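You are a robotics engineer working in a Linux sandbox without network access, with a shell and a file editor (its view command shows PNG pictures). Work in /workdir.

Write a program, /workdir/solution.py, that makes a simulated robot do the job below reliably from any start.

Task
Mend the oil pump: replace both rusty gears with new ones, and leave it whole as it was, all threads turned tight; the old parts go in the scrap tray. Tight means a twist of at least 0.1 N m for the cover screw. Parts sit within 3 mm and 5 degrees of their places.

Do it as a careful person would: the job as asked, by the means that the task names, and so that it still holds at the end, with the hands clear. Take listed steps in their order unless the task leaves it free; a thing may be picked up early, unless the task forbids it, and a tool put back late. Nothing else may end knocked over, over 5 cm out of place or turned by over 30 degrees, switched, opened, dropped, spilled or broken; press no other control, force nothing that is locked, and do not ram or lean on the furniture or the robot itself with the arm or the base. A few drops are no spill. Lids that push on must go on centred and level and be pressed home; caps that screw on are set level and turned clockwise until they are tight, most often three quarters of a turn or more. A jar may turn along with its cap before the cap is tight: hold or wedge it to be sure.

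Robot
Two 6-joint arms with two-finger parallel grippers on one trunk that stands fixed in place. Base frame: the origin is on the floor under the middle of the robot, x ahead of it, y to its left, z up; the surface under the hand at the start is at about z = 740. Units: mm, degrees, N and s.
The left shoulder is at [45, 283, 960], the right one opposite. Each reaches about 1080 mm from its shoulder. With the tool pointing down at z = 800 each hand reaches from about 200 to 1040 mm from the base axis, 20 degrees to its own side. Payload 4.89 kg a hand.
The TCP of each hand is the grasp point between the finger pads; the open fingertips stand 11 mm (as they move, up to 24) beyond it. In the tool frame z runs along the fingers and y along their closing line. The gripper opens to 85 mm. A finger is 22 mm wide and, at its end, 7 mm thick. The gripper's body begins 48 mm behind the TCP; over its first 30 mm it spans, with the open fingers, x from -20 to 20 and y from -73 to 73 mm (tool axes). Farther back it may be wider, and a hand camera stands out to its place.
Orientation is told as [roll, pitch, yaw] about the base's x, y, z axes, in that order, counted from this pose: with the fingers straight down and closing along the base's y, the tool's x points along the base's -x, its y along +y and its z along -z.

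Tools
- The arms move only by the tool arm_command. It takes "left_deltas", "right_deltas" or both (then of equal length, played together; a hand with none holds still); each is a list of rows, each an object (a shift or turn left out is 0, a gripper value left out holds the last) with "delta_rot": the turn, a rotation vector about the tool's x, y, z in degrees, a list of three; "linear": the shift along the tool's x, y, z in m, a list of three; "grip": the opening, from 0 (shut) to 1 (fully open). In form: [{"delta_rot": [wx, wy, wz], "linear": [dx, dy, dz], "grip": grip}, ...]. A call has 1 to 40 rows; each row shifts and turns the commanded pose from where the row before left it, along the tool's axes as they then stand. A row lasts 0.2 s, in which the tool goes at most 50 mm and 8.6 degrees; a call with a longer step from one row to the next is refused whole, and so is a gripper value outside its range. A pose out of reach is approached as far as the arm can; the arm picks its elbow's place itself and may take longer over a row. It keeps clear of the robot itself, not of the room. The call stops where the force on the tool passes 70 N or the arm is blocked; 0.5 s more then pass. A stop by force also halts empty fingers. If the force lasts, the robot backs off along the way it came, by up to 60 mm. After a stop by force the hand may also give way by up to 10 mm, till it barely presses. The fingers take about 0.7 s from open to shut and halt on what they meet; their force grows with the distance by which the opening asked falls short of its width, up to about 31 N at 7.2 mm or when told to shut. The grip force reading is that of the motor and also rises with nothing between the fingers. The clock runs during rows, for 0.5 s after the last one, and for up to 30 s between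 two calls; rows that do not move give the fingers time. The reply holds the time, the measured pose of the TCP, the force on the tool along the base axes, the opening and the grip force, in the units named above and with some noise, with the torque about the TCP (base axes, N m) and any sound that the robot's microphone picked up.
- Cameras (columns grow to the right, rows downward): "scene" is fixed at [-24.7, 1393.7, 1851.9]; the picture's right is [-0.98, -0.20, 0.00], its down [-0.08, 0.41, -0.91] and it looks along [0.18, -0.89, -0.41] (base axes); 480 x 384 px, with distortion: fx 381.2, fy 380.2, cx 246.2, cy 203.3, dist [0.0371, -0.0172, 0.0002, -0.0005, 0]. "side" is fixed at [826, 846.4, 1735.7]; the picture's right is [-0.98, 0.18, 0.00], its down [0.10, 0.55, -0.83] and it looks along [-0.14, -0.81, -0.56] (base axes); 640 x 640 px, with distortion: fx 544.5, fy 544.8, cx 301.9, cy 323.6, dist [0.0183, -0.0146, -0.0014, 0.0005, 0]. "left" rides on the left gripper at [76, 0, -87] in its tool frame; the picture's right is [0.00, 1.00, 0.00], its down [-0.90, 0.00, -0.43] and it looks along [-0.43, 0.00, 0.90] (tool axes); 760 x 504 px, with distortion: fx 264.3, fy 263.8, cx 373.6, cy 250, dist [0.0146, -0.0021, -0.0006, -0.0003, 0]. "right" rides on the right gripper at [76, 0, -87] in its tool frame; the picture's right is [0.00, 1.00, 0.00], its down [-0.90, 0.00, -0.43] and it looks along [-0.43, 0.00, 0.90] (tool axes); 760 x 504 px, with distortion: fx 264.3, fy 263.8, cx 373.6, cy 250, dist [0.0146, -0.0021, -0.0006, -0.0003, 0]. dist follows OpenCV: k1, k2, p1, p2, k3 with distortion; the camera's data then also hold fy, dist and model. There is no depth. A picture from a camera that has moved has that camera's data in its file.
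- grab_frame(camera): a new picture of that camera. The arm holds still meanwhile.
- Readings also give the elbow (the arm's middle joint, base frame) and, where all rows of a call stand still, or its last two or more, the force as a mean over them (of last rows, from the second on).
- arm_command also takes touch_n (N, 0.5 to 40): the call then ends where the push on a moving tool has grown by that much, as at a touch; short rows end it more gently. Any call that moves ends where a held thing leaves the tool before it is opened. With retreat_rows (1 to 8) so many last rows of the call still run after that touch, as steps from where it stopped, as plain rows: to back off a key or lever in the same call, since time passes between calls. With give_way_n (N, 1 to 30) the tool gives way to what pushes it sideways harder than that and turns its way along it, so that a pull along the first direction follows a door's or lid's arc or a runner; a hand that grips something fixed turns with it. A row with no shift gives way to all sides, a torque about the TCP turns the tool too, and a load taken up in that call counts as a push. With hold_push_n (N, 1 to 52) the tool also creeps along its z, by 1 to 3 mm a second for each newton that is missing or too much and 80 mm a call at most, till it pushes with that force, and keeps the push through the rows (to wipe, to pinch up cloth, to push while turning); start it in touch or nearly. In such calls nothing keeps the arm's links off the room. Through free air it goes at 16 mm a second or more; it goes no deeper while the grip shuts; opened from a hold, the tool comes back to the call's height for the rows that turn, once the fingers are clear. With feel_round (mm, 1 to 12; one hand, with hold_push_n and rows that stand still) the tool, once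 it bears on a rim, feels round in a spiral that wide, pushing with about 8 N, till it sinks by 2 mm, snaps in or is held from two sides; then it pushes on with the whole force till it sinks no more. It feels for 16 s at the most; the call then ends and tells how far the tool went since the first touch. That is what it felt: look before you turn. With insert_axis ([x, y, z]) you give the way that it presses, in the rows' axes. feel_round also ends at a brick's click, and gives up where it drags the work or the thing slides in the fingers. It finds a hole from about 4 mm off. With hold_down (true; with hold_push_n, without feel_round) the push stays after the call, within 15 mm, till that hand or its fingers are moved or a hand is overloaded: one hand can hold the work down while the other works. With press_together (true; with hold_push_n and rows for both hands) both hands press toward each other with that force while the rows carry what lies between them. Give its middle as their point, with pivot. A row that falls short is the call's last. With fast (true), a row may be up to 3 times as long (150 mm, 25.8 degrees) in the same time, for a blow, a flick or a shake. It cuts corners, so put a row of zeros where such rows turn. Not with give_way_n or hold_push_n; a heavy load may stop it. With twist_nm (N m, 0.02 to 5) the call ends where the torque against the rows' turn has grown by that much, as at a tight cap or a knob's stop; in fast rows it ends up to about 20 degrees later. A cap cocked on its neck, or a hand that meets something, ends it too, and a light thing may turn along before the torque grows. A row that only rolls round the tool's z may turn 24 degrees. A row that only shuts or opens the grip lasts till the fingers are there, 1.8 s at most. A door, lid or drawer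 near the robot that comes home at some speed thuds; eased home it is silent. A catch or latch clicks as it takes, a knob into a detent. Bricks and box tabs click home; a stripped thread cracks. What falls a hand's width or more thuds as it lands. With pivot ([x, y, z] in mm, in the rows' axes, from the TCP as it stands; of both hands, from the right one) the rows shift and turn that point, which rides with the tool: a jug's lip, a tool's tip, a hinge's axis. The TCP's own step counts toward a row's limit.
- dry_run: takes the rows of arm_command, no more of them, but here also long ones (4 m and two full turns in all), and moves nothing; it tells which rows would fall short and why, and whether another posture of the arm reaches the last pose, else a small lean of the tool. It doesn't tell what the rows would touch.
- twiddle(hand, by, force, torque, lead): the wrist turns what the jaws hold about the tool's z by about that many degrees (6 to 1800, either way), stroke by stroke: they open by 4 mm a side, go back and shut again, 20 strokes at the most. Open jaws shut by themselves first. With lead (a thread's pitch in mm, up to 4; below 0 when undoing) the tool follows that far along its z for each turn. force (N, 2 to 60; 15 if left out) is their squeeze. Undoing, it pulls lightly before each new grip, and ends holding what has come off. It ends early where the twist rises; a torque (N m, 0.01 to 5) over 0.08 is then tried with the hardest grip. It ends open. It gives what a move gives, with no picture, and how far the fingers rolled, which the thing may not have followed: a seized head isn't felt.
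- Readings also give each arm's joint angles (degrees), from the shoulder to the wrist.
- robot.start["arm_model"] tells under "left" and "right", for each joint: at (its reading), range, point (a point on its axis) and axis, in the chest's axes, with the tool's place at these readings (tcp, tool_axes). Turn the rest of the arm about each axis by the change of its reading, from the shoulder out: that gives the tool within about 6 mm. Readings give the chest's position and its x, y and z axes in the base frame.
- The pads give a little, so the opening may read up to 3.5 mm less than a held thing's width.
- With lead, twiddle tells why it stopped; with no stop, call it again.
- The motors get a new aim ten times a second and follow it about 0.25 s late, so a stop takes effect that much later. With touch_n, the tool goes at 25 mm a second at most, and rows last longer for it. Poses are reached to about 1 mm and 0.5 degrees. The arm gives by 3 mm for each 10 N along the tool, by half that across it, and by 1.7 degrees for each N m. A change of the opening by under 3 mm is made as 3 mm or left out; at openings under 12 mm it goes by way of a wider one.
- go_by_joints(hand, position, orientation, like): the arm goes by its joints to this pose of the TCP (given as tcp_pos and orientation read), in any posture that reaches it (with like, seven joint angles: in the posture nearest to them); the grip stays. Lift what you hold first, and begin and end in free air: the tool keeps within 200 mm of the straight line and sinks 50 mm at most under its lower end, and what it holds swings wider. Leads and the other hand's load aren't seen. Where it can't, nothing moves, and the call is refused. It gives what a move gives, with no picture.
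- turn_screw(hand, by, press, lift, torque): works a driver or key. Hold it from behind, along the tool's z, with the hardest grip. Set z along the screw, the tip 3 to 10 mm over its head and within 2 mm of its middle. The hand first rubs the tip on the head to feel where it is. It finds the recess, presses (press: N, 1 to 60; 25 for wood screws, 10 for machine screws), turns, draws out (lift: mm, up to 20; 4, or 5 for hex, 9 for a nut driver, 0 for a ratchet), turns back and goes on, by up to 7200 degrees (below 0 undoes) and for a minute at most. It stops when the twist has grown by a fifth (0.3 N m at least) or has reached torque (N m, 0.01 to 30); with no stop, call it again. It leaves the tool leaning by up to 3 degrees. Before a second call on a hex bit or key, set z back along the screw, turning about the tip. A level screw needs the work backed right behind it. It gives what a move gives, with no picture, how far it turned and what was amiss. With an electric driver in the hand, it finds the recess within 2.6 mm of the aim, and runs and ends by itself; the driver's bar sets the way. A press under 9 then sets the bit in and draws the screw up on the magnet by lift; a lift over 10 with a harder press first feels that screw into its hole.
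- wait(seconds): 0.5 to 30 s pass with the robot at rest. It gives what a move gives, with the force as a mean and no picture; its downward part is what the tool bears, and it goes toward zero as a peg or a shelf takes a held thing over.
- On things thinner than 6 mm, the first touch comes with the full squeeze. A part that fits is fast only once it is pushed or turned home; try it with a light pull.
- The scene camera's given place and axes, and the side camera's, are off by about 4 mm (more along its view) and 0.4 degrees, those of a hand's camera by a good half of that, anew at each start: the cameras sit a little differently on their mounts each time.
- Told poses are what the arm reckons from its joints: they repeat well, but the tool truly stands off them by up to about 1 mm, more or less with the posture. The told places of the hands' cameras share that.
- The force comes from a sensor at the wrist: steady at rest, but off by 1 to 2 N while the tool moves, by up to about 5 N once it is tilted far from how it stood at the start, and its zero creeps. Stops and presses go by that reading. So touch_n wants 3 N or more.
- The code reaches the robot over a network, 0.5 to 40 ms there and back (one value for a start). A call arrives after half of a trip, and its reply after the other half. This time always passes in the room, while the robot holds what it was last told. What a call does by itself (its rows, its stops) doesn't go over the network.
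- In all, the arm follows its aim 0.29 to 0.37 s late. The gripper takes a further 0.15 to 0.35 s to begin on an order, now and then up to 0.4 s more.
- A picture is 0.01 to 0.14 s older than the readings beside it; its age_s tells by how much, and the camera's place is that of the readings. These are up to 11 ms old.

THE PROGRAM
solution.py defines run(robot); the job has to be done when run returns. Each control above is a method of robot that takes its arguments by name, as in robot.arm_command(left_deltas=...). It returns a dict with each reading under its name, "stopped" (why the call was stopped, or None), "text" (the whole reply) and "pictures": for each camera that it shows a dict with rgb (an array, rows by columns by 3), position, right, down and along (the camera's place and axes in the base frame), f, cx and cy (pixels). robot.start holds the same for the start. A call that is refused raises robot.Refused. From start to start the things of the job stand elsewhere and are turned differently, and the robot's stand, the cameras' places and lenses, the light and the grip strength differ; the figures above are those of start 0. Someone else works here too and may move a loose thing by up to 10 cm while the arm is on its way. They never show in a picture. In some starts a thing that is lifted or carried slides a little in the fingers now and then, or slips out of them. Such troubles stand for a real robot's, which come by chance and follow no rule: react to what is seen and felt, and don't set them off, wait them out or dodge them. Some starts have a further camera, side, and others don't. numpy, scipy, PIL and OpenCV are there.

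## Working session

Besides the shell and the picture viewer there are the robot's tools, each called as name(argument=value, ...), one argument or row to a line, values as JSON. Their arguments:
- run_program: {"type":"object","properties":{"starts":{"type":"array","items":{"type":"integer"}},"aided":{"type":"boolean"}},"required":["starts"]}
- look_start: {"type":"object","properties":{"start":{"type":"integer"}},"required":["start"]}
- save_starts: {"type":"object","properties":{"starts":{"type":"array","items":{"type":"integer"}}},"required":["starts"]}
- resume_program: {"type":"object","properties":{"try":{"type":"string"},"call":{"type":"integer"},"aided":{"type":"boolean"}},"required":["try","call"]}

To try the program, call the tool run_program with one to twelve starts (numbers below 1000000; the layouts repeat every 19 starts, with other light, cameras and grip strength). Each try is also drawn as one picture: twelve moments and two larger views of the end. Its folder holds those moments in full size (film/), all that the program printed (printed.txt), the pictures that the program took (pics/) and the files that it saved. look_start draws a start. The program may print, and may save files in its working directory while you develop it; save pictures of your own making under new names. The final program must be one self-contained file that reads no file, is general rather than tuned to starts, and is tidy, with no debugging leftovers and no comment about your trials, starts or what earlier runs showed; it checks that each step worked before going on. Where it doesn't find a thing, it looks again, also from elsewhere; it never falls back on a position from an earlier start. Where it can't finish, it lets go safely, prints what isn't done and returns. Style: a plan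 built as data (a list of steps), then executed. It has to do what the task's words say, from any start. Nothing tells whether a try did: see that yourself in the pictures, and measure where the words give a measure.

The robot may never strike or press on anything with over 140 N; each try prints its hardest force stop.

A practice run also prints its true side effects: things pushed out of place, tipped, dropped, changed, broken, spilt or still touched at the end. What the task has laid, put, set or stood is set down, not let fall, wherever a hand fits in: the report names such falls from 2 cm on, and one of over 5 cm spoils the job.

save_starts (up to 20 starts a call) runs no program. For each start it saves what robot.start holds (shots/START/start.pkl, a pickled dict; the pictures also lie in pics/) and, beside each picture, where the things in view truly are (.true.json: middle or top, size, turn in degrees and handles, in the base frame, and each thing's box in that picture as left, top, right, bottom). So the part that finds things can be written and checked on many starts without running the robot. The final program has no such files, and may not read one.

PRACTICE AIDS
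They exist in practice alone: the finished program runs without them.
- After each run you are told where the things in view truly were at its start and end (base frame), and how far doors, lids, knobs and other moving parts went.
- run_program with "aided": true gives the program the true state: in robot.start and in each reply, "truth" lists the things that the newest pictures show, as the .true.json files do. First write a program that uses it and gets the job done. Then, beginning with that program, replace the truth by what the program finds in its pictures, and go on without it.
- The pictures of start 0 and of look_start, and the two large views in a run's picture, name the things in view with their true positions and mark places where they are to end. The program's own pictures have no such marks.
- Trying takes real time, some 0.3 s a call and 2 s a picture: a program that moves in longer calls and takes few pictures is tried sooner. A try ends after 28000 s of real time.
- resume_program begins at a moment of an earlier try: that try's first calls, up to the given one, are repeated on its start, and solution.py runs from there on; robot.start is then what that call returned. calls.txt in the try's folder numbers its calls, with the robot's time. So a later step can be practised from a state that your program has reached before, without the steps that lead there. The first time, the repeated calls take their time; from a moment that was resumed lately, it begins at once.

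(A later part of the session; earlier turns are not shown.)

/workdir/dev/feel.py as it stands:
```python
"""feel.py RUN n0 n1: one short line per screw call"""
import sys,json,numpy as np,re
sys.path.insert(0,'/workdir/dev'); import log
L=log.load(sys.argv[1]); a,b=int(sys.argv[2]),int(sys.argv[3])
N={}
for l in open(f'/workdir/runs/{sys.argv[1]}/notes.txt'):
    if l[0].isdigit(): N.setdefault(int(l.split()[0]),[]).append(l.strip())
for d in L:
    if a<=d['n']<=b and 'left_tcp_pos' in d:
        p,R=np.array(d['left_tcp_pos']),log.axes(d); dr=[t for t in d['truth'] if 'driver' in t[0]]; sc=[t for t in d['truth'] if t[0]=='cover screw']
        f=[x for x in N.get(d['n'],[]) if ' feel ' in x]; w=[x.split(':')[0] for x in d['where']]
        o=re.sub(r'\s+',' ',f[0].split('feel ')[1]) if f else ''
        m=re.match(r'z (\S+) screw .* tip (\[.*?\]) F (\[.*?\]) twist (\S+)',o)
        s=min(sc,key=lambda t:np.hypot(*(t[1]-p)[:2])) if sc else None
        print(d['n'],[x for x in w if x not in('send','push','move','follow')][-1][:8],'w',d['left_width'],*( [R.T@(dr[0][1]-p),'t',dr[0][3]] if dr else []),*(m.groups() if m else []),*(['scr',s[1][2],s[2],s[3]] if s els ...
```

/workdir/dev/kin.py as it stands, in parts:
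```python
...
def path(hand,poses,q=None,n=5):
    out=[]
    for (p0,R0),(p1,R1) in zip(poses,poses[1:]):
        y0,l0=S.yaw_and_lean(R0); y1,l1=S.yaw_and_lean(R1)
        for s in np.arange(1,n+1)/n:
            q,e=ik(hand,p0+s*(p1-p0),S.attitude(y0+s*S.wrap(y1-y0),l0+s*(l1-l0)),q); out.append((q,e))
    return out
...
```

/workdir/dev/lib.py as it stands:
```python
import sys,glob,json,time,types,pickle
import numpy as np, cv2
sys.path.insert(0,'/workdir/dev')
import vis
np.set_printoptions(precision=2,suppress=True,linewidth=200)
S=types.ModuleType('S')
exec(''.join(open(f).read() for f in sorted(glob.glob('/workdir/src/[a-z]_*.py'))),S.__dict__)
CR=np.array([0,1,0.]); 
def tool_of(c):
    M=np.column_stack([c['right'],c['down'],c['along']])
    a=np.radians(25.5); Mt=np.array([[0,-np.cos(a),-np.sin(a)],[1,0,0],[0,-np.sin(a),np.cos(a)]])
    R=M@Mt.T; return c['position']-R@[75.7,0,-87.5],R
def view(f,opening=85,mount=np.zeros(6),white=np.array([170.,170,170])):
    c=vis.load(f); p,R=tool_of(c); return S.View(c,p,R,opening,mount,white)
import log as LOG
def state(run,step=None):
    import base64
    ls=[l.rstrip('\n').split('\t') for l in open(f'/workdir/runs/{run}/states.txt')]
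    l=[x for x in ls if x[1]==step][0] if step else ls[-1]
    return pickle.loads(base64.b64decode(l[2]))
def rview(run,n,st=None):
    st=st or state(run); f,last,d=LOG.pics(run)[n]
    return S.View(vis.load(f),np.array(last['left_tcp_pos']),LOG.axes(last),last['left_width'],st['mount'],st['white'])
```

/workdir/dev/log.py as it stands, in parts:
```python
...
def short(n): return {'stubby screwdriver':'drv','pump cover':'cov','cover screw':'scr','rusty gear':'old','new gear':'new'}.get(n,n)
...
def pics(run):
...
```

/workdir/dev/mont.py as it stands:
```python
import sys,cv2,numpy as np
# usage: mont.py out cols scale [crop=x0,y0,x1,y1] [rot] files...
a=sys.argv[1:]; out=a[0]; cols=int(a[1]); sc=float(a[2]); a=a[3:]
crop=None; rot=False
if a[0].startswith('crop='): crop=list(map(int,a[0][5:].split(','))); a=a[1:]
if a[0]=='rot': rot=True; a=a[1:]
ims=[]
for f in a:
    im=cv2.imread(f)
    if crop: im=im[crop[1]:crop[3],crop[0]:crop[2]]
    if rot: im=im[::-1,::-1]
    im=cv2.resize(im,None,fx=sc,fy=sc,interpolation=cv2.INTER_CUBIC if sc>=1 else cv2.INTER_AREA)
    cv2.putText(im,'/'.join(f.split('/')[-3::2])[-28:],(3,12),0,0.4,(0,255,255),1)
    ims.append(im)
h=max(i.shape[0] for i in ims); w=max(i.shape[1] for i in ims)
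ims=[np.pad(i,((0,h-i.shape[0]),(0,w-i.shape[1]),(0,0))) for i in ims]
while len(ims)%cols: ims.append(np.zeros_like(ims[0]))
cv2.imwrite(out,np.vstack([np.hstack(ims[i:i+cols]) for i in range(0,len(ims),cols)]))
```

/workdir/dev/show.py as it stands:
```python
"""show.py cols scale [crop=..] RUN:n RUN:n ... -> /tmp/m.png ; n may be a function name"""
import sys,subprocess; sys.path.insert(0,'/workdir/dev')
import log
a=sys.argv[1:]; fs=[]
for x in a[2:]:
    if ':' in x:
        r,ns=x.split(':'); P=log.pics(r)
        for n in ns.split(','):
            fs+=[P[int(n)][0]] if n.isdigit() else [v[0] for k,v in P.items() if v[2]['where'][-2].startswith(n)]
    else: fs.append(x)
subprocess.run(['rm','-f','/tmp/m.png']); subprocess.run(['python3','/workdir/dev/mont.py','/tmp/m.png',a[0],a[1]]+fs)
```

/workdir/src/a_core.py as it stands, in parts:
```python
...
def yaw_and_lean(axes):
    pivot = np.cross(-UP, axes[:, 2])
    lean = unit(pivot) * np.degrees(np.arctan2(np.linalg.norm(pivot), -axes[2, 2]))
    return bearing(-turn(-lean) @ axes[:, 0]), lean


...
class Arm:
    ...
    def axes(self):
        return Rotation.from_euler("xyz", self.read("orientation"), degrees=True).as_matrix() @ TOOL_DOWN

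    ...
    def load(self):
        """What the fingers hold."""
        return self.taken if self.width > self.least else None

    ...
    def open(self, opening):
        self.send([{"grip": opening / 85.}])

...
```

```bash
cd /workdir && cat > dev/t_land.py <<'E'
import sys,re; sys.path.insert(0,'/workdir/dev')
from lib import *
def feels(run):
    L={d['n']:d for d in LOG.load(run)}; out=[]
    for l in open(f'/workdir/runs/{run}/notes.txt'):
        m=re.match(r'(\d+) feel z (\S+) screw \[(.*?)\] tip \[(.*?)\] F \[(.*?)\] twist (\S+)',l)
        if m:
            d=L[int(m[1])]; out.append(dict(n=int(m[1]),z=float(m[2]),screw=np.array(m[3].split(),float),tip=np.array(m[4].split(),float),F=np.array(m[5].split(),float),p=np.array(d['left_tcp_pos']),R=LOG.axes(d),where=d['where'],step=d['step'],d=d))
    return out
if __name__=='__main__':
  for run in sys.argv[1:]:
    F=feels(run)
    for a,b in zip(F,F[1:]):
        if b['n']==a['n']+1 and b['z']-a['z']>1.9:
            e=(b['p']+b['R']@a['tip'])[:2]-a['screw']
            print(run[-3:],b['n'],b['step'],'%.1f->%.1f'%(a['z'],b['z']),'off',e,'F',b['F'],'prevF',a['F'])
E
python3 dev/t_land.py $(ls runs | grep ^025); python3 - <<'E'
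import sys; sys.path.insert(0,'/workdir/dev')
from t_land import *
F=feels('025_start124')
for a,b in list(zip(F,F[1:]))[:22]:
    print(b['n'],'%.1f'%b['z'],(b['p']+b['R']@a['tip'])[:2]-a['screw'],b['F'],b['screw'],b['tip'],np.round(S.yaw_and_lean(b['R'])[1],2))
E
```

```text
117 55 undo screw 1 809.1->812.1 off [ 0.7 -1.6] F [-0.9 -0.6 11.6] prevF [-1.7  0.   5.1]
119 51 undo screw 1 807.6->810.7 off [ 0.4 -1.7] F [ 0.2 -1.3  8.8] prevF [-0.3  1.3  5. ]
120 104 undo screw 2 807.6->810.9 off [-0.8 -3. ] F [ 0.5 -2.1 12.3] prevF [5.5 1.1 1.2]
120 110 undo screw 2 809.5->812.6 off [ 0.3 -1.8] F [-0.2 -0.4 10.7] prevF [-0.2  2.6  6.3]
123 273 start screw 3 811.4->814.3 off [-0.2  2.3] F [ 0.1  3.  11.7] prevF [-1.   0.1  8.5]
123 408 tighten screw 1 801.3->803.3 off [ 1.2 -0.2] F [0.3 0.1 7.2] prevF [ 1.2 -0.1  0.3]
123 416 tighten screw 1 799.4->801.9 off [ 2.5 -1.2] F [0.4 0.1 7.7] prevF [0.5 0.4 0.2]
49 807.1 [ 0.1 -0.3] [-0.2  0.8  2.1] [737.3   6.5] [-0.2  2.3 71.3] [-0.3 -0.2  0. ]
50 807.5 [ 0.  -0.1] [-1.4  0.7  3.9] [737.2   6.6] [-0.2  2.2 71.3] [ 0.2  0.1 -0. ]
51 807.8 [-0.  -0.4] [-0.3  0.3  4.8] [737.3   6.5] [-0.1  2.3 71.3] [-0.4 -0.2  0. ]
52 808.2 [ 0.3 -0.1] [-1.  -0.6  5.2] [737.3   6.4] [-0.2  2.3 71.3] [ 0.1  0.2 -0. ]
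53 808.5 [ 0.2 -0.1] [ 1.2 -0.5  6.9] [737.4   6.4] [-0.2  2.2 71.3] [-0.2 -0.2  0. ]
54 809.0 [-0.2 -0.1] [-1.4 -1.3  6.8] [737.3   6.4] [-0.2  2.2 71.3] [ 0.2  0.3 -0. ]
55 809.1 [0.4 0.1] [-1.4  0.1  7.1] [737.3   6.4] [-0.2  2.1 71.3] [-0.2 -0.3  0. ]
56 809.7 [ 0.1 -0.1] [-0.2 -1.7  6.5] [737.3   6.3] [-0.3  2.1 71.3] [ 0.1 -0.1  0. ]
57 809.9 [0.2 0. ] [ 0.7 -1.5  6.9] [737.4   6.3] [-0.3  2.1 71.3] [ 0. -0.  0.]
58 810.4 [-0.4  0.1] [-1.4 -0.5  7.2] [737.3   6.4] [-0.2  2.  71.3] [-0.   0.1  0. ]
59 810.7 [ 0.2 -0.1] [-0.4  0.8  7.3] [737.3   6.4] [-0.2  1.9 71.3] [ 0.1  0.1 -0. ]
60 811.3 [-0.3 -0. ] [ 0.8 -1.3  6.9] [737.3   6.3] [-0.2  1.9 71.3] [-0.2  0.   0. ]
61 811.3 [0.3 0. ] [ 0.  -0.3  6.6] [737.3   6.3] [-0.3  1.8 71.3] [-0.  -0.3  0. ]
62 812.0 [0.1 0. ] [-0.7  0.8  7. ] [737.3   6.4] [-0.2  1.8 71.3] [ 0.1  0.2 -0. ]
63 812.1 [0.2 0. ] [0.5 0.9 6.5] [737.4   6.4] [-0.3  1.8 71.3] [ 0.1 -0.2  0. ]
64 812.7 [-0.2 -0. ] [1.3 0.4 7.2] [737.4   6.4] [-0.3  1.8 71.3] [-0.2  0.1  0. ]
65 813.0 [ 0.3 -0.2] [1.3 0.4 6.4] [737.5   6.4] [-0.2  1.7 71.3] [ 0.1  0.1 -0. ]
66 812.5 [-0.6 -0.2] [0.6 0.5 4.7] [737.4   6.4] [-0.2  1.6 71.3] [-0.1 -0.   0. ]
75 807.8 [ 32.5 -32.6] [0.  0.2 0.5] [769.9 -26. ] [-0.   1.3 71.1] [ 0.3  0.  -0. ]
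76 806.9 [-0.2  0.1] [-0.7  1.6  2.2] [769.6 -26.1] [-0.3  1.4 71.1] [-0.1 -0.2  0. ]
77 807.8 [-0.   0.2] [-0.5  1.1  4. ] [769.7 -25.9] [-0.1  1.4 71.1] [-0.1  0.1  0. ]
78 807.5 [ 0.4 -0.2] [-0.5  1.2  5.2] [769.8 -25.9] [-0.1  1.3 71.1] [-0.1  0.2  0. ]
```

```bash
cd /workdir && echo 117; python3 dev/feel.py 025_start117 70 79 | cut -c1-130;  python3 dev/feel.py 025_start117 121 131 | cut -c1-130; echo 114; python3 dev/feel.py 025_start114 56 62 | cut -c1-130;python3 dev/feel.py 025_start114 80 86 | cut -c1-130; python3 dev/feel.py 025_start114 106 112 | cut -c1-130; python3 dev/feel.py 025_start114 150 168 | cut -c1-130
```

```text
117
70 travel w 33.3 [ 5.1 -0.1 22.5] t 83 scr 800.0 -135.0 0 
71 lower w 33.3 [ 5.4 -0.4 22.3] t 83 scr 800.0 -135.0 0 STOP
72 measure_ w 33.3 [ 5.4 -0.4 22.1] t 83 scr 800.0 -135.0 0 
74 travel w 33.3 [ 5.2  0.9 19.7] t 83 scr 800.0 -135.0 0 
75 feel_for w 33.3 [ 5.3  1.1 19.9] t 83 scr 800.0 -135.0 0 
76 lower w 33.3 [ 4.9  0.9 19.9] t 82 scr 800.0 -135.0 0 
77 lower w 33.3 [ 5.1  0.6 19.5] t 83 806.20 [ 2.33 -0.5 70.3 ] [0. 1.2 0. ] -0.02 scr 800.0 -135.0 0 STOP
78 stroke w 33.3 [ 6.1  0.2 20.2] t 83 804.89 [ 2.51 -0.13 70.3 ] [-1.2 -0.4 1.8] -0.02 scr 800.0 -117.0 0 
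79 stroke w 33.3 [ 6.   0.6 19.6] t 83 805.29 [ 3.12 -0.17 70.3 ] [-1.1 1.7 4.4] -0.05 scr 801.0 109.0 0 
121 leave w 33.7 [ 4.1  0.9 17.1] t 83 scr 806.0 114.0 0 
122 travel w 33.7 [ 3.7 -0.2 17.6] t 83 scr 800.0 -135.0 0 
123 lower w 33.7 [ 3.9 -0.4 17.4] t 83 scr 800.0 -135.0 0 STOP
124 measure_ w 33.7 [ 4.  -0.3 17.2] t 83 scr 800.0 -135.0 0 
126 travel w 34.0 [ 3.2  0.3 15.1] t 83 scr 800.0 -135.0 0 
127 feel_for w 34.0 [ 3.2  0.3 15. ] t 83 scr 800.0 -135.0 0 
128 lower w 34.0 [ 3.6  0.6 15.8] t 83 scr 800.0 -135.0 0 
129 lower w 34.0 [ 3.1  0.8 15.4] t 83 scr 800.0 -135.0 0 
130 raise_le w 34.0 [ 3.1  0.5 15. ] t 83 scr 800.0 -135.0 0 
114
56 stroke w 33.1 [ 4.7  0.4 23.8] t 83 811.29 [ 1.05 -1.05 72.51] [2. 1. 5.9] 0.01 scr 804.0 31.0 0 
57 stroke w 33.1 [ 4.3  0.1 24. ] t 83 811.49 [ 1.03 -1.01 72.51] [1.3 0. 7.6] -0.01 scr 805.0 77.0 0 
58 stroke w 33.1 [ 4.8  0.2 24.5] t 83 812.00 [ 1.04 -1. 72.51] [1.1 0.9 6.1] 0.00 scr 805.0 -58.0 0 
59 stroke w 33.1 [ 4.1 -0.3 24.6] t 84 812.10 [ 1.05 -0.97 72.51] [-0.7 -0.6 8.7] -0.03 scr 805.0 -11.0 0 
60 stroke w 33.1 [ 4.7  0.4 24.5] t 84 812.99 [ 1.07 -0.97 72.51] [0. 0.6 5.9] -0.01 scr 806.0 -147.0 0 
61 stroke w 33.1 [ 4.5 -0.1 24.4] t 84 812.89 [ 1.16 -0.98 72.51] [-0.2 -0.5 6. ] -0.02 scr 806.0 -101.0 0 
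62 stroke w 33.1 [ 4.5 -0.6 24.4] t 83 812.90 [ 1.22 -1.04 72.51] [ 0.5 -0.5 6.5] -0.01 scr 806.0 125.0 0 
80 stroke w 33.1 [ 4.8  0.3 24.5] t 83 809.90 [ 1.02 -0.96 72.6 ] [ 0.8 -0.4 7.3] -0.02 scr 803.0 -105.0 0 
81 stroke w 33.1 [ 4.5 -0.1 24. ] t 83 810.40 [ 0.98 -0.95 72.6 ] [-1.2 0.5 5.5] 0.00 scr 804.0 121.0 0 
82 stroke w 33.1 [ 4.8  0.2 24.3] t 83 810.70 [ 0.95 -0.99 72.6 ] [-0.7 -0.6 7.9] -0.01 scr 804.0 167.0 0 
83 stroke w 33.1 [ 4.1  0.2 23.8] t 84 811.19 [ 0.88 -0.94 72.6 ] [0.4 0.7 5.2] -0.02 scr 804.0 33.0 0 
84 stroke w 33.1 [ 4.3 -0.4 23.9] t 83 811.29 [ 0.84 -0.89 72.6 ] [-1.3 -0.2 7.3] -0.01 scr 805.0 76.0 0 
85 stroke w 33.1 [ 4.4 -0.2 24.5] t 84 811.90 [ 0.82 -0.9 72.6 ] [-0.3 0. 6.8] -0.00 scr 805.0 -59.0 0 
86 stroke w 33.1 [ 4.5  0.2 24.6] t 84 812.00 [ 0.74 -0.92 72.6 ] [0.1 2.6 6.8] -0.01 scr 805.0 -12.0 0 
106 stroke w 33.1 [ 4.3 -0.1 24.3] t 83 809.80 [ 0.67 -0.76 72.5 ] [ 0.8 -0.1 6.9] -0.02 scr 803.0 -156.0 0 
107 stroke w 33.1 [ 4.1  0.3 24.3] t 83 809.80 [ 0.67 -0.73 72.5 ] [-0.2 -0.9 6.4] -0.01 scr 803.0 -110.0 0 
108 stroke w 33.1 [ 4.7  0.4 23.9] t 84 810.39 [ 0.64 -0.7 72.5 ] [-0.6 -0.4 7. ] -0.04 scr 804.0 116.0 0 
109 stroke w 33.1 [ 4.7  0.1 24. ] t 84 810.49 [ 0.62 -0.71 72.5 ] [0.6 1.2 6. ] -0.00 scr 804.0 162.0 0 
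110 stroke w 33.1 [ 4.7 -0.  24. ] t 84 811.50 [ 0.57 -0.71 72.5 ] [ 1. -0.8 6.1] -0.01 scr 804.0 27.0 0 
111 stroke w 33.1 [ 4.2  0.2 23.8] t 84 811.30 [ 0.61 -0.72 72.5 ] [-0.5 0.5 9. ] -0.02 scr 805.0 72.0 0 
112 stroke w 33.1 [ 4.4 -0.5 24.5] t 83 812.00 [ 0.62 -0.8 72.5 ] [-0.7 -0.3 7.5] -0.02 scr 805.0 -64.0 0 
150 stroke w 33.1 [ 3.8  0.4 21.3] t 84 814.01 [-0.21 -0.62 69.29] [-0.4 1.6 2.5] -0.02 scr 806.0 125.0 0 
151 stroke w 36.1 [ 3.9  2.5 21. ] t 83 812.71 [-0.39 0.14 69.29] [-1. -0.6 -0.6] -0.02 scr 806.0 118.0 0 STOP
152 stroke w 36.1 [ 3.5  1.6 20.9] t 84 813.61 [ 0. 0.06 69.29] [-1.5 0.4 5.3] -0.02 scr 806.0 118.0 0 
153 stroke w 36.1 [ 3.7  2.  20.4] t 84 812.11 [ 0.15 0.19 69.29] [-1. 2.1 5.5] -0.01 scr 805.0 -87.0 0 
154 stroke w 36.1 [ 3.9  2.2 20.5] t 84 812.21 [ 0.23 0.3 69.29] [-3. -0.4 6.9] -0.03 scr 806.0 -40.0 0 
155 stroke w 36.1 [ 3.5  1.7 21. ] t 84 812.71 [ 0.16 0.39 69.29] [-1.9 0.5 5.3] -0.02 scr 806.0 -175.0 0 
156 stroke w 36.1 [ 3.6  2.6 20.9] t 83 813.61 [ 0.15 0.43 69.29] [ 0. -0.6 8.2] -0.01 scr 806.0 164.0 0 
157 stroke w 35.0 [ 1.9  3.9 20. ] t 83 811.71 [ 0.15 0.49 69.29] [-0.1 -0.5 -0.5] -0.04 scr 806.0 154.0 0 STOP
158 stroke w 35.0 [ 0.9  3.7 20.1] t 83 811.81 [ 0.17 0.53 69.29] [-1.1 -1.6 3.5] -0.01 scr 806.0 108.0 0 
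159 stroke w 35.0 [ 1.5  3.8 20.3] t 83 811.01 [ 0.19 0.59 69.29] [-0.8 0. 5.2] -0.03 scr 805.0 -117.0 0 
160 stroke w 35.0 [ 0.9  3.1 20.2] t 83 810.91 [ 0.08 0.56 69.29] [-1.4 1.7 7.3] -0.03 scr 805.0 -78.0 0 
161 stroke w 35.0 [ 1.3  4.2 19.9] t 83 811.61 [ 0.03 0.6 69.29] [-0.8 -0.6 7.4] -0.02 scr 806.0 147.0 0 
162 stroke w 35.0 [ 1.6  3.9 20. ] t 83 811.71 [ 0.12 0.54 69.29] [-0.1 0.1 7.1] -0.02 scr 806.0 -166.0 0 
163 stroke w 35.0 [ 1.5  3.9 20. ] t 83 811.71 [ 0.08 0.51 69.29] [ 1.1 -0.3 5.1] -0.02 scr 806.0 61.0 0 
164 stroke w 35.0 [ 1.2  3.3 20. ] t 83 811.71 [ 0.11 0.58 69.29] [-0.1 -1. 5. ] -0.01 scr 806.0 105.0 0 
165 stroke w 35.0 [ 1.1  3.8 20. ] t 83 811.71 [ 0.07 0.57 69.29] [-1.2 -0.9 5. ] -0.02 scr 806.0 -29.0 0 
166 stroke w 35.0 [ 1.5  3.8 20. ] t 83 811.71 [ 0.15 0.56 69.29] [-0.1 -0.9 6.8] -0.03 scr 806.0 16.0 0 
167 stroke w 35.0 [ 1.3  3.8 20. ] t 83 811.71 [ 0.17 0.53 69.29] [-0.5 -0.5 5.2] -0.03 scr 806.0 -119.0 0 
168 raise_le w 35.0 [ 1.2  4.1 20.2] t 83 scr 806.0 -119.0 0 
```

```bash
cd /workdir && cat > dev/t_slide.py <<'E'
import sys; sys.path.insert(0,'/workdir/dev')
from lib import *
np.set_printoptions(precision=1)
for run in sorted(x.split('/')[-1] for p in sys.argv[1:] for x in glob.glob('/workdir/runs/'+p+'*')):
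    prev=None; out=[]
    for d in LOG.load(run):
        if 'left_tcp_pos' not in d: continue
        p,R=np.array(d['left_tcp_pos']),LOG.axes(d); w=[x.split(':')[0] for x in d['where']]
        near=[t for t in d['truth'] if np.linalg.norm(t[1]-p)<48 and any(k in t[0] for k in('driver','gear','pump cover')) and 'block' not in t[0]]
        cur=None
        if near and d['left_finger_force']>8 and d['left_width']<38:
            k='driver' if d['left_width']>29 else 'cover' if d['left_width']>18 else 'gear'
            near=[t for t in near if k in t[0]]
            if near:
                t=min(near,key=lambda t:np.linalg.norm((t[1]-p)[:2])); cur=(t[0],R.T@(t[1]-p),d['left_width'],p,t,d['t'])
        name=[x for x in w if x not in('send','push','move','follow')][-2:]
        if prev and cur and prev[0]==cur[0] and np.linalg.norm(cur[1]-prev[1])>2.0 and not (name[-1] in('stroke','is_tight') and np.linalg.norm(cur[1]-prev[1])<3.5):
            out.append('%d %s %s d%s w%.1f>%.1f moved %.0f tilt %s>%s'%(d['n'],'>'.join(n[:9] for n in name),LOG.short(cur[0]),cur[1]-prev[1],prev[2],cur[2],np.linalg.norm(p-prev[3]),prev[4][3],cur[4][3]))
        if 'left the tool' in (d.get('stopped') or '') or (prev and d['left_width']<2): out.append('%d SLIP %s from %s at %s %s'%(d['n'],'>'.join(name),prev and prev[3],p,prev and prev[0]))
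        prev=cur
    print(run,len(out)); [print('   ',o) for o in out[:7]]
E
python3 dev/t_slide.py 025 022
```

```text
022_start100 0
022_start101 1
    56 measure_t>travel drv d[-1.4 -1.4 -0.2] w35.1>35.1 moved 49 tilt 83>83
022_start102 1
    100 undo_scre>stroke drv d[-2.4  2.9 -0.6] w35.3>36.0 moved 2 tilt 85>84
022_start103 1
    133 SLIP look_at>travel from None at [ 642.6 -101.8  954.8] None
022_start104 2
    18 SLIP hold_driver>pick_up_driver from [910.2 206.5 765.8] at [909.2 206.5 892.1] stubby screwdriver
    162 SLIP back_off>right_hand_aside from None at [634.1 -86.4 981.7] None
022_start105 0
022_start106 0
022_start107 0
022_start108 0
022_start109 0
022_start110 1
    149 SLIP look_at>travel from None at [ 663.2 -124.6  950.6] None
022_start112 0
025_start114 4
    18 SLIP hold_driver>pick_up_driver from [889.1 281.9 765.6] at [889.1 282.1 890.6] stubby screwdriver
    27 give_driv>travel drv d[-0.6 -1.3  2.8] w35.7>33.4 moved 384 tilt 21>84
    29 give_driv>take drv d[ 0.7 -0.4 -2.9] w33.4>33.4 moved 1 tilt 84>81
    410 measure_t>travel drv d[ 0.8  1.  -2.6] w30.8>31.2 moved 45 tilt 83>83
025_start115 1
    39 SLIP measure_tip>travel from [639.4   6.2 980.8] at [720.3  -0.2 935.6] stubby screwdriver
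025_start116 1
    291 set_down>lower drv d[-2.3  0.5 -7.2] w33.9>33.6 moved 16 tilt 12>18
025_start117 3
    74 come>travel drv d[-0.3  1.3 -2.4] w33.3>33.3 moved 45 tilt 83>83
    82 give_driv>travel drv d[-3.  -1.  -2.7] w33.3>33.7 moved 148 tilt 83>81
    126 come>travel drv d[-0.8  0.6 -2.1] w33.7>34.0 moved 42 tilt 83>83
025_start118 1
    121 give_driv>travel drv d[ 0.2 -0.6 -2. ] w33.6>33.1 moved 159 tilt 84>80
025_start119 3
    151 give_driv>travel drv d[ 0.7 -0.1 -4.6] w33.6>33.6 moved 133 tilt 83>79
    287 come>travel drv d[ 0.   0.2 -4.1] w33.6>34.6 moved 46 tilt 84>83
    347 measure_t>travel drv d[-2.5 -0.1 -2.7] w33.3>33.3 moved 122 tilt 79>86
025_start120 1
    191 SLIP scrap_gear from [717.1 -46.3 822.5] at [716.6 -46.6 891.8] rusty gear
025_start121 0
025_start122 0
025_start123 6
    18 SLIP hold_driver>pick_up_driver from [910.1 207.2 765.3] at [910.7 206.1 841.2] stubby screwdriver
    101 measure_t>travel drv d[-0.1 -2.1  0.5] w33.6>33.6 moved 48 tilt 82>82
    357 tighten_s>stroke drv d[-2.7 -2.1 -0.9] w35.7>35.7 moved 2 tilt 84>83
    382 come>travel drv d[ 1.3  1.  -2.9] w31.1>31.1 moved 49 tilt 84>83
    425 tighten_s>stroke drv d[-5.2  0.  -0.4] w35.7>35.7 moved 8 tilt 85>76
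    430 give_driv>take drv d[ 2.3 -0.2  1. ] w36.0>35.7 moved 0 tilt 76>83
025_start124 0
025_start125 2
    299 measure_t>travel drv d[ 1.4 -1.9  0. ] w33.2>33.2 moved 47 tilt 83>83
    472 tighten_s>stroke drv d[ 1.7  2.9 -1.7] w36.1>36.3 moved 3 tilt 82>78
```

```bash
cd /workdir && python3 dev/log.py 025_start120 186 193 | cut -c1-260; python3 dev/log.py 025_start115 34 41 | cut -c1-260; python3 dev/log.py 025_start114 17 19 | cut -c1-260; python3 dev/log.py 025_start123 17 19 | cut -c1-260; python3 dev/show.py 2 0.8 025_start120:193,194 025_start115:42,46
```

```text
186    pic scrap_gear>look
187 418 scrap_gear>travel [717.4 -47.5 857.8] [ 0  0 45] F [ 0.6 -0.9  0.8] w 26.0 5.6 
188    pic scrap_gear>look
189 420 scrap_gear>approach [717.1 -46.4 822.5] [ 0  0 45] F [ 0.5 -0.7  0. ] w 26.0 5.6 old[-0.   0.4 38.5]y-117t0 
190 422 scrap_gear>take [717.1 -46.3 822.5] [ 0  0 45] F [ 0.4 -0.2 -0.1] w 12.0 5.6 old[ 0.1  0.3 38.5]y-117t0 
191 424 scrap_gear [716.6 -46.6 891.8] [ 0  0 45] F [ 0.2 -0.3 -0.7] w 0.0 5.6 stopped in row 10 (left hand): the held thing left the tool; the commanded pose is now the
      # TROUBLE scrap rusty gear 2 a rusty gear slipped out of the left hand
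192 425 raise_left_hand [716.3 -46.5 913. ] [ 0  0 45] F [-0.4 -0.3 -0.8] w 0.0 5.6 
193    pic raise_left_hand>look
34 59 take_driver_from_right_hand>grip [638.9   7.  981.1] [-30  19 -46] F [ 2.  -0.4 -3.3] w 54.9 5.6 drv[ 2.5  0.9 22.7]y-175t73 
35 60 grip>settle [639.4   6.1 981.3] [-30  19 -45] F [ 2.5 -0.5 -3.1] w 54.9 5.6 drv[ 3.5  1.3 23. ]y-175t73 
36 62 e_driver_from_right_hand>grip>take [639.4   6.3 981.2] [-30  19 -45] F [ 2.6  0.1 -2.6] w 33.9 5.6 drv[ 3.4  1.2 22.9]y-175t73 
37 63 er_from_right_hand>part_hands>open [639.3   6.3 980.9] [-30  19 -45] F [ 2.5 -0.1 -2.8] w 33.9 40.0 drv[ 3.4  1.1 22.6]y-175t73 
38 66 _driver_from_right_hand>part_hands [639.4   6.2 980.8] [-30  19 -45] F [ 2.2 -0.4 -3.1] w 33.9 40.0 drv[ 3.6  1.  22.6]y-175t73 
39 68 measure_tip>travel [720.3  -0.2 935.6] [-10   6 -44] F [ 0.6  0.4 -1.2] w 0.0 40.0 stopped in row 4 (left hand): the held thing left the tool; the commanded pose is now the  heard: thud
      # TROUBLE undo screw 1 the screwdriver slipped out of the left hand
40 69 raise_left_hand [720.1  -0.4 935.6] [-10   6 -44] F [ 0.7  0.2 -1. ] w 0.0 40.0 
41    pic raise_left_hand>look
17 27 hold_driver>pick_up_driver>take [889.1 281.9 765.6] [ 0  0 38] F [-0.2 -0.3  0.3] w 35.7 85.1 drv[27.  -0.3  8.6]y-141t0 
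18 29 hold_driver>pick_up_driver [889.1 282.1 890.6] [ 0  0 38] F [ 0.   0.1 -0.6] w 0.0 85.1 stopped in row 8 (left hand): the held thing left the tool; the commanded pose is now the 
      # TROUBLE take up the screwdriver the screwdriver slipped out of the left hand
19 30 raise_left_hand [888.9 281.8 912.2] [ 0  0 38] F [ 0.1  0.3 -0.3] w 0.0 85.1 
17 28 hold_driver>pick_up_driver>take [910.1 207.2 765.3] [ 0  0 45] F [ 0.4 -0.1  0.8] w 35.7 85.0 drv[27.1 -0.1  8.3]y-134t0 
18 30 hold_driver>pick_up_driver [910.7 206.1 841.2] [ 0  0 45] F [ 0.4  0.1 -0.3] w 0.0 85.0 stopped in row 6 (left hand): the held thing left the tool; the commanded pose is now the 
      # TROUBLE take up the screwdriver the screwdriver slipped out of the left hand
19 32 raise_left_hand [910.8 205.9 912.1] [ 0  0 45] F [0.1 0.  0. ] w 0.0 85.0 Traceback (most recent call last):
  File "/workdir/dev/show.py", line 9, in <module>
    fs+=[P[int(n)][0]] if n.isdigit() else [v[0] for k,v in P.items() if v[2]['where'][-2].startswith(n)]
         ~^^^^^^^^
KeyError: 194
```

```bash
cd /workdir && python3 - <<'E'
import sys; sys.path.insert(0,'/workdir/dev')
from lib import *
print([(n,d['where'][-2][:6]) for n,(f,l,d) in LOG.pics('025_start115').items() if 40<n<68])
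for r,n in [('025_start114',18),('025_start123',18),('025_start120',191),('025_start115',39),('022_start104',18)]:
    L={d['n']:d for d in LOG.load(r)}
    print(r,'dt %.1f'%(L[n]['t']-L[n-1]['t']),L[n]['stopped'][:16],[t for t in L[n]['truth'] if t[0] in('stubby screwdriver','rusty gear')][:2], L[n]['text'][-1][:40])
E
python3 dev/show.py 3 0.6 025_start120:193 025_start115:41,47
```

```text
[(41, 'raise_'), (43, 'seek:7'), (45, 'look_a'), (47, 'look_a'), (49, 'seek:7'), (51, 'look_a'), (53, 'look_a'), (55, 'look_a'), (57, 'look_a'), (59, 'look_a'), (61, 'seek:7'), (63, 'look_a'), (65, 'look_a'), (67, 'look_a')]
025_start114 dt 2.0 stopped in row 8 [['stubby screwdriver', [866.0, 273.0, 756.0], -146.0, 22]] stopped in row 8 (left hand): the held t
025_start123 dt 1.6 stopped in row 6 [['stubby screwdriver', [895.0, 188.0, 756.0], -126.0, 0]] stopped in row 6 (left hand): the held t
025_start120 dt 2.4 stopped in row 1 [['rusty gear', [717.0, -45.0, 802.0], -132.0, 33], ['stubby screwdriver', [636.0, -326.0, 984.0], 153.0, 101]] stopped in row 10 (left hand): the held 
025_start115 dt 1.3 stopped in row 4 [['stubby screwdriver', [634.0, -156.0, 753.0], -72.0, 166]] stopped in row 4 (left hand): the held t
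022_start104 dt 1.8 stopped in row 7 [['stubby screwdriver', [912.0, 209.0, 757.0], -141.0, 19]] stopped in row 7 (left hand): the held t
```

View /tmp/m.png

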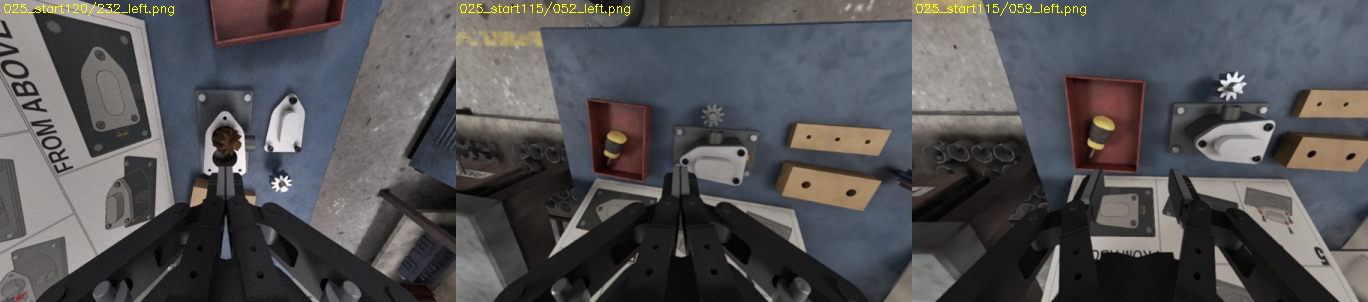

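```bash
cd /workdir && cat > dev/t_topple.py <<'E'
import sys; sys.path.insert(0,'/workdir/dev')
from lib import *
np.set_printoptions(precision=0)
for run in sorted(x.split('/')[-1] for p in sys.argv[1:] for x in glob.glob('/workdir/runs/'+p+'*')):
    known={}; k=0; last=None
    for d in LOG.load(run):
        if 'left_tcp_pos' in d: last=d
        for t in d['truth']:
            if t[0] in('new gear','scrap tray','stubby screwdriver','pump cover','gear block','screw block'):
                c=np.array(t[1]); L=known.setdefault(t[0],[])
                if not L or (t[0]=='new gear' and len(L)<2 and np.linalg.norm(L[0]-c)>45 and t[3]<3 and abs(c[2]-768)<1.5): L.append(c); continue
                i=int(np.argmin([np.linalg.norm(x-c) for x in L])); 
                if np.linalg.norm(L[i]-c)>4:
                    w=[x.split(':')[0] for x in d['where']]; held=min(np.linalg.norm(c-last[h+'_tcp_pos']) for h in('left','right'))<50 and (last['left_finger_force']>8 or 'driver' in t[0])
                    if not held and k<6 and not(t[0]=='new gear' and abs(c[2]-784)<2): k+=1; print(run[-3:],d['n'],d['step'],[x for x in w if x not in('send','push','move')][-2:],t[0],L[i],'->',c,'tilt',t[3],'tcp',np.array(last['left_tcp_pos']))
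                    L[i]=c
E
python3 dev/t_topple.py 025
```

```text
114 18 take up the screwdriver ['hold_driver', 'pick_up_driver'] stubby screwdriver [869. 265. 756.] -> [866. 273. 756.] tilt 22 tcp [889. 282. 891.]
114 131 take the cover off ['lift_cover', 'open'] pump cover [797.  33. 816.] -> [797.  32. 810.] tilt 0 tcp [798.  34. 838.]
115 17 take up the screwdriver ['pick_up_driver', 'take'] screw block [870. 156. 747.] -> [865. 161. 747.] tilt 0 tcp [857. 224. 768.]
115 39 undo screw 1 ['measure_tip', 'travel'] stubby screwdriver [624.   6. 964.] -> [ 634. -156.  753.] tilt 166 tcp [720.  -0. 936.]
116 135 take the cover off ['set_down', 'approach'] new gear [653. -22. 768.] -> [648.  -3. 757.] tilt 90 tcp [707.  12. 789.]
116 137 take the cover off ['set_down', 'open'] new gear [648.  -3. 757.] -> [657.  -9. 757.] tilt 90 tcp [707.  12. 784.]
116 137 take the cover off ['set_down', 'open'] pump cover [706.  10. 763.] -> [713.   9. 752.] tilt 0 tcp [707.  12. 784.]
116 185 fit new gear 1 ['fit_gear', 'travel'] new gear [774. -61. 833.] -> [657.  -9. 757.] tilt 90 tcp [768. -64. 873.]
116 186 fit new gear 1 ['fit_gear', 'approach'] new gear [774. -61. 815.] -> [657.  -9. 757.] tilt 90 tcp [769. -64. 855.]
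116 187 fit new gear 1 ['fit_gear', 'feel_for_hole'] new gear [775. -60. 811.] -> [657.  -9. 757.] tilt 90 tcp [769. -63. 851.]
117 244 fit new gear 1 ['pick_up_new_gear', 'approach'] new gear [699.  86. 768.] -> [628.  67. 761.] tilt 112 tcp [694.  85. 809.]
117 257 fit new gear 1 ['fit_gear', 'approach'] new gear [738. -25. 832.] -> [628.  67. 761.] tilt 112 tcp [735. -27. 856.]
117 258 fit new gear 1 ['fit_gear', 'feel_for_hole'] new gear [739. -24. 814.] -> [628.  67. 761.] tilt 112 tcp [734. -27. 852.]
117 259 fit new gear 1 ['feel_for_hole', 'lower'] new gear [738. -24. 811.] -> [628.  67. 761.] tilt 112 tcp [734. -27. 842.]
117 260 fit new gear 1 ['fit_gear', 'feel_for_hole'] new gear [739. -25. 802.] -> [628.  67. 761.] tilt 112 tcp [736. -27. 852.]
117 261 fit new gear 1 ['feel_for_hole', 'lower'] new gear [740. -25. 811.] -> [628.  67. 761.] tilt 112 tcp [736. -27. 844.]
118 142 take the cover off ['set_down', 'approach'] new gear [720. 136. 768.] -> [715. 144. 758.] tilt 90 tcp [698.  74. 789.]
118 144 take the cover off ['set_down', 'open'] pump cover [697.  72. 768.] -> [697.  72. 759.] tilt 14 tcp [698.  74. 787.]
121 134 take the cover off ['set_down', 'approach'] new gear [596. -25. 768.] -> [597.   7. 762.] tilt 121 tcp [643.  24. 807.]
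121 135 raise the left hand ['raise_left_hand'] new gear [597.   7. 762.] -> [598.  12. 762.] tilt 132 tcp [643.  23. 911.]
121 138 take the cover off ['set_down', 'approach'] new gear [598.  12. 762.] -> [602.  11. 762.] tilt 131 tcp [644.  23. 806.]
121 152 put the load down ['set_down', 'open'] pump cover [726. -37. 820.] -> [726. -39. 810.] tilt 0 tcp [726. -37. 842.]
125 647 put the screwdriver back ['put_driver_back', 'set_down'] stubby screwdriver [869. 175. 758.] -> [875. 172. 756.] tilt 22 tcp [875. 202. 850.]
```

```bash
cd /workdir && python3 dev/log.py 025_start121 128 134 | cut -c1-200;python3 dev/log.py 025_start116 132 137 | cut -c1-200;  python3 dev/log.py 025_start117 238 246 | cut -c1-200; python3 - <<'E'
import sys; sys.path.insert(0,'/workdir/dev')
from lib import *
for r in ['025_start116','025_start118','025_start121']:
    st=state(r); print(r,st['cover'],[(n) for n,(f,l,d) in LOG.pics(r).items() if 'free_spot' in str(d['where'])])
print([n for n in LOG.pics('025_start117') if 230<n<250])
E
```

```text
128 316 lift_cover>travel [726.8 -37.1 861.2] [   0    0 -135] F [ 0.   0.5 -0.5] w 50.4 5.6 cov[-1.9 -0.6 51.2]y-135t0 
129 318 take_cover_off>lift_cover>approach [727.2 -37.2 830.7] [   0    0 -135] F [ 0.  -0.5  0. ] w 50.4 5.6 cov[-2.1 -1.  20.7]y-135t0 
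130 320 take_cover_off>lift_cover>take [727.1 -37.1 830.7] [   0    0 -135] F [ 0.2 -0.1 -0.3] w 24.8 5.6 cov[-1.4 -0.2 20.7]y-135t0 
131 322 take_cover_off>lift_cover [727.3 -37.1 843.8] [   0    0 -135] F [ 0.1 -0.1 -2.3] w 24.8 5.6 cov[-1.5 -0.3 20.8]y-135t0 
132 323 take_cover_off>lift_cover [726.7 -36.9 860.8] [   0    0 -135] F [ 0.5  0.2 -2.5] w 24.8 5.6 cov[-1.4  0.2 20.8]y-135t0 
133 325 take_cover_off>travel [643.1  23.3 833.5] [   0    0 -135] F [ 0.9 -0.3 -1.9] w 24.8 5.6 cov[-1.6  0.2 20.5]y-135t0 
134 327 take_cover_off>set_down>approach [643.1  23.5 807.3] [   0    0 -135] F [ 0.8  0.1 -2.7] w 24.8 5.6 cov[-1.8  0.3 21.3]y-135t10 stopped in row 8 (left hand): the force on the tool changed by a
      # TROUBLE take the cover off something is in the hand's way
132 334 take_cover_off>lift_cover [762.  -71.9 843.3] [   0    0 -135] F [ 0.5  0.3 -2.9] w 25.3 5.6 cov[-2.8  0.1 21.3]y-134t1 
133 336 take_cover_off>lift_cover [761.7 -72.7 860.7] [   0    0 -135] F [ 0.3  0.5 -2.8] w 25.3 5.6 cov[-2.2 -0.4 20.7]y-135t1 
134 338 take_cover_off>travel [706.5  12.8 833.1] [  -1    0 -135] F [ 0.3  0.1 -2.2] w 25.3 5.6 cov[-2.4  0.4 21.1]y-135t0 
135 340 take_cover_off>set_down>approach [706.6  11.8 788.9] [   0    0 -135] F [-0.6 -0.3 -1.4] w 24.8 5.6 cov[-2.5  0.2 21.9]y-135t13 
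136 342 take_cover_off>set_down>lower [707.   11.6 784.2] [   0    0 -135] F [0.3 0.4 0.3] w 24.8 5.6 cov[-2.   0.5 21.2]y-135t13 stopped in row 7 (left hand): the force on the tool changed by as much
137 344 take_cover_off>set_down>open [706.9  11.5 784.2] [   0    0 -135] F [0.  0.1 0. ] w 48.8 5.6 cov[ 2.3  6.2 32.2]y-130t0 
238 527 scrap_gear>set_down [ 560.8 -135.1  889.8] [ 0 30 25] F [ 0.3  1.1 -0.2] w 35.9 5.5 
239    pic scrap_gear>look
240 530 look_at>travel [799.2  44.6 913.8] [  0   0 -45] F [-1.  -0.3  0.4] w 35.9 5.5 
241    pic ar>seek>sightings>look_at>look
      # measure_gear 0.8124715 (([698.25, 85.9 , 782. ]), np.float32(10.164895))
242 534 hover>travel [692.1  84.5 859.4] [   0   30 -175] F [-0.5 -0.1  1.7] w 40.0 5.5 
243    pic ear>pick_up_new_gear>seek>look
      # measure_gear 0.6560974 (([698.75, 85.9 , 782. ]), np.float32(9.846823))
244 537 fit_gear>pick_up_new_gear>approach [694.2  85.1 808.8] [   0   30 -176] F [-1.3 -0.5  2. ] w 40.0 5.5 
245 538 fit_gear>pick_up_new_gear>take [694.2  85.1 808.8] [   0   30 -176] F [-1.2 -0.2  1.8] w 0.0 5.5 
246 540 it_gear>pick_up_new_gear>take>open [694.2  85.1 808.8] [   0   30 -176] F [-1.1 -0.2  2.1] w 40.0 5.5 
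      # TROUBLE fit new gear 1 the left hand did not get hold of a new gear
025_start116 (array([712.8,   9. , 748. ]), np.float64(-130.0)) [128]
025_start118 (array([695.1,  71.3, 748. ]), np.float64(-135.0)) [129, 131]
025_start121 (array([641.6,  21.7, 748. ]), np.float64(-134.91910326644378)) [127]
[234, 239, 241, 243, 248]
```

```bash
cd /workdir && python3 dev/show.py 2 0.9 025_start117:243,248 025_start116:191 025_start118:192 2>&1 | tail -1; python3 - <<'E'
import sys; sys.path.insert(0,'/workdir/dev')
from lib import *
for r in ['025_start116','025_start118']: print([n for n in LOG.pics(r) if 188<n<200])
L={d['n']:d for d in LOG.load('025_start117')}
for n in (242,243,244,245,246,247): print(n,L[n].get('t'),[t for t in L[n]['truth'] if t[0] in('new gear','pump cover')],[t for t in L[n]['text'] if 'heard' in t])
E
```

```text
KeyError: 191
[192, 194, 196, 198]
[193, 195, 197, 199]
242 533.7 [['new gear', [699.0, 86.0, 768.0], 46.0, 0], ['new gear', [890.0, 210.0, 768.0], 177.0, 0], ['pump cover', [633.0, 10.0, 752.0], -135.0, 0]] []
243 None [['new gear', [699.0, 86.0, 768.0], 46.0, 0], ['new gear', [890.0, 210.0, 768.0], 177.0, 0], ['pump cover', [633.0, 10.0, 752.0], -135.0, 0]] []
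244 536.6 [['new gear', [628.0, 67.0, 761.0], 16.0, 112], ['new gear', [890.0, 210.0, 768.0], 177.0, 0], ['pump cover', [633.0, 10.0, 752.0], -135.0, 0]] []
245 538.1 [['new gear', [628.0, 67.0, 761.0], 16.0, 112], ['new gear', [890.0, 210.0, 768.0], 177.0, 0], ['pump cover', [633.0, 10.0, 752.0], -135.0, 0]] []
246 539.6 [['new gear', [628.0, 67.0, 761.0], 16.0, 112], ['new gear', [890.0, 210.0, 768.0], 177.0, 0], ['pump cover', [633.0, 10.0, 752.0], -135.0, 0]] []
247 542.5 [['new gear', [628.0, 67.0, 761.0], 16.0, 112], ['new gear', [890.0, 210.0, 768.0], 177.0, 0], ['pump cover', [633.0, 10.0, 752.0], -135.0, 0]] []
```

```bash
cd /workdir && python3 dev/show.py 2 0.9 025_start117:243,248 025_start116:192 025_start118:193
```

```text
(no output)
```

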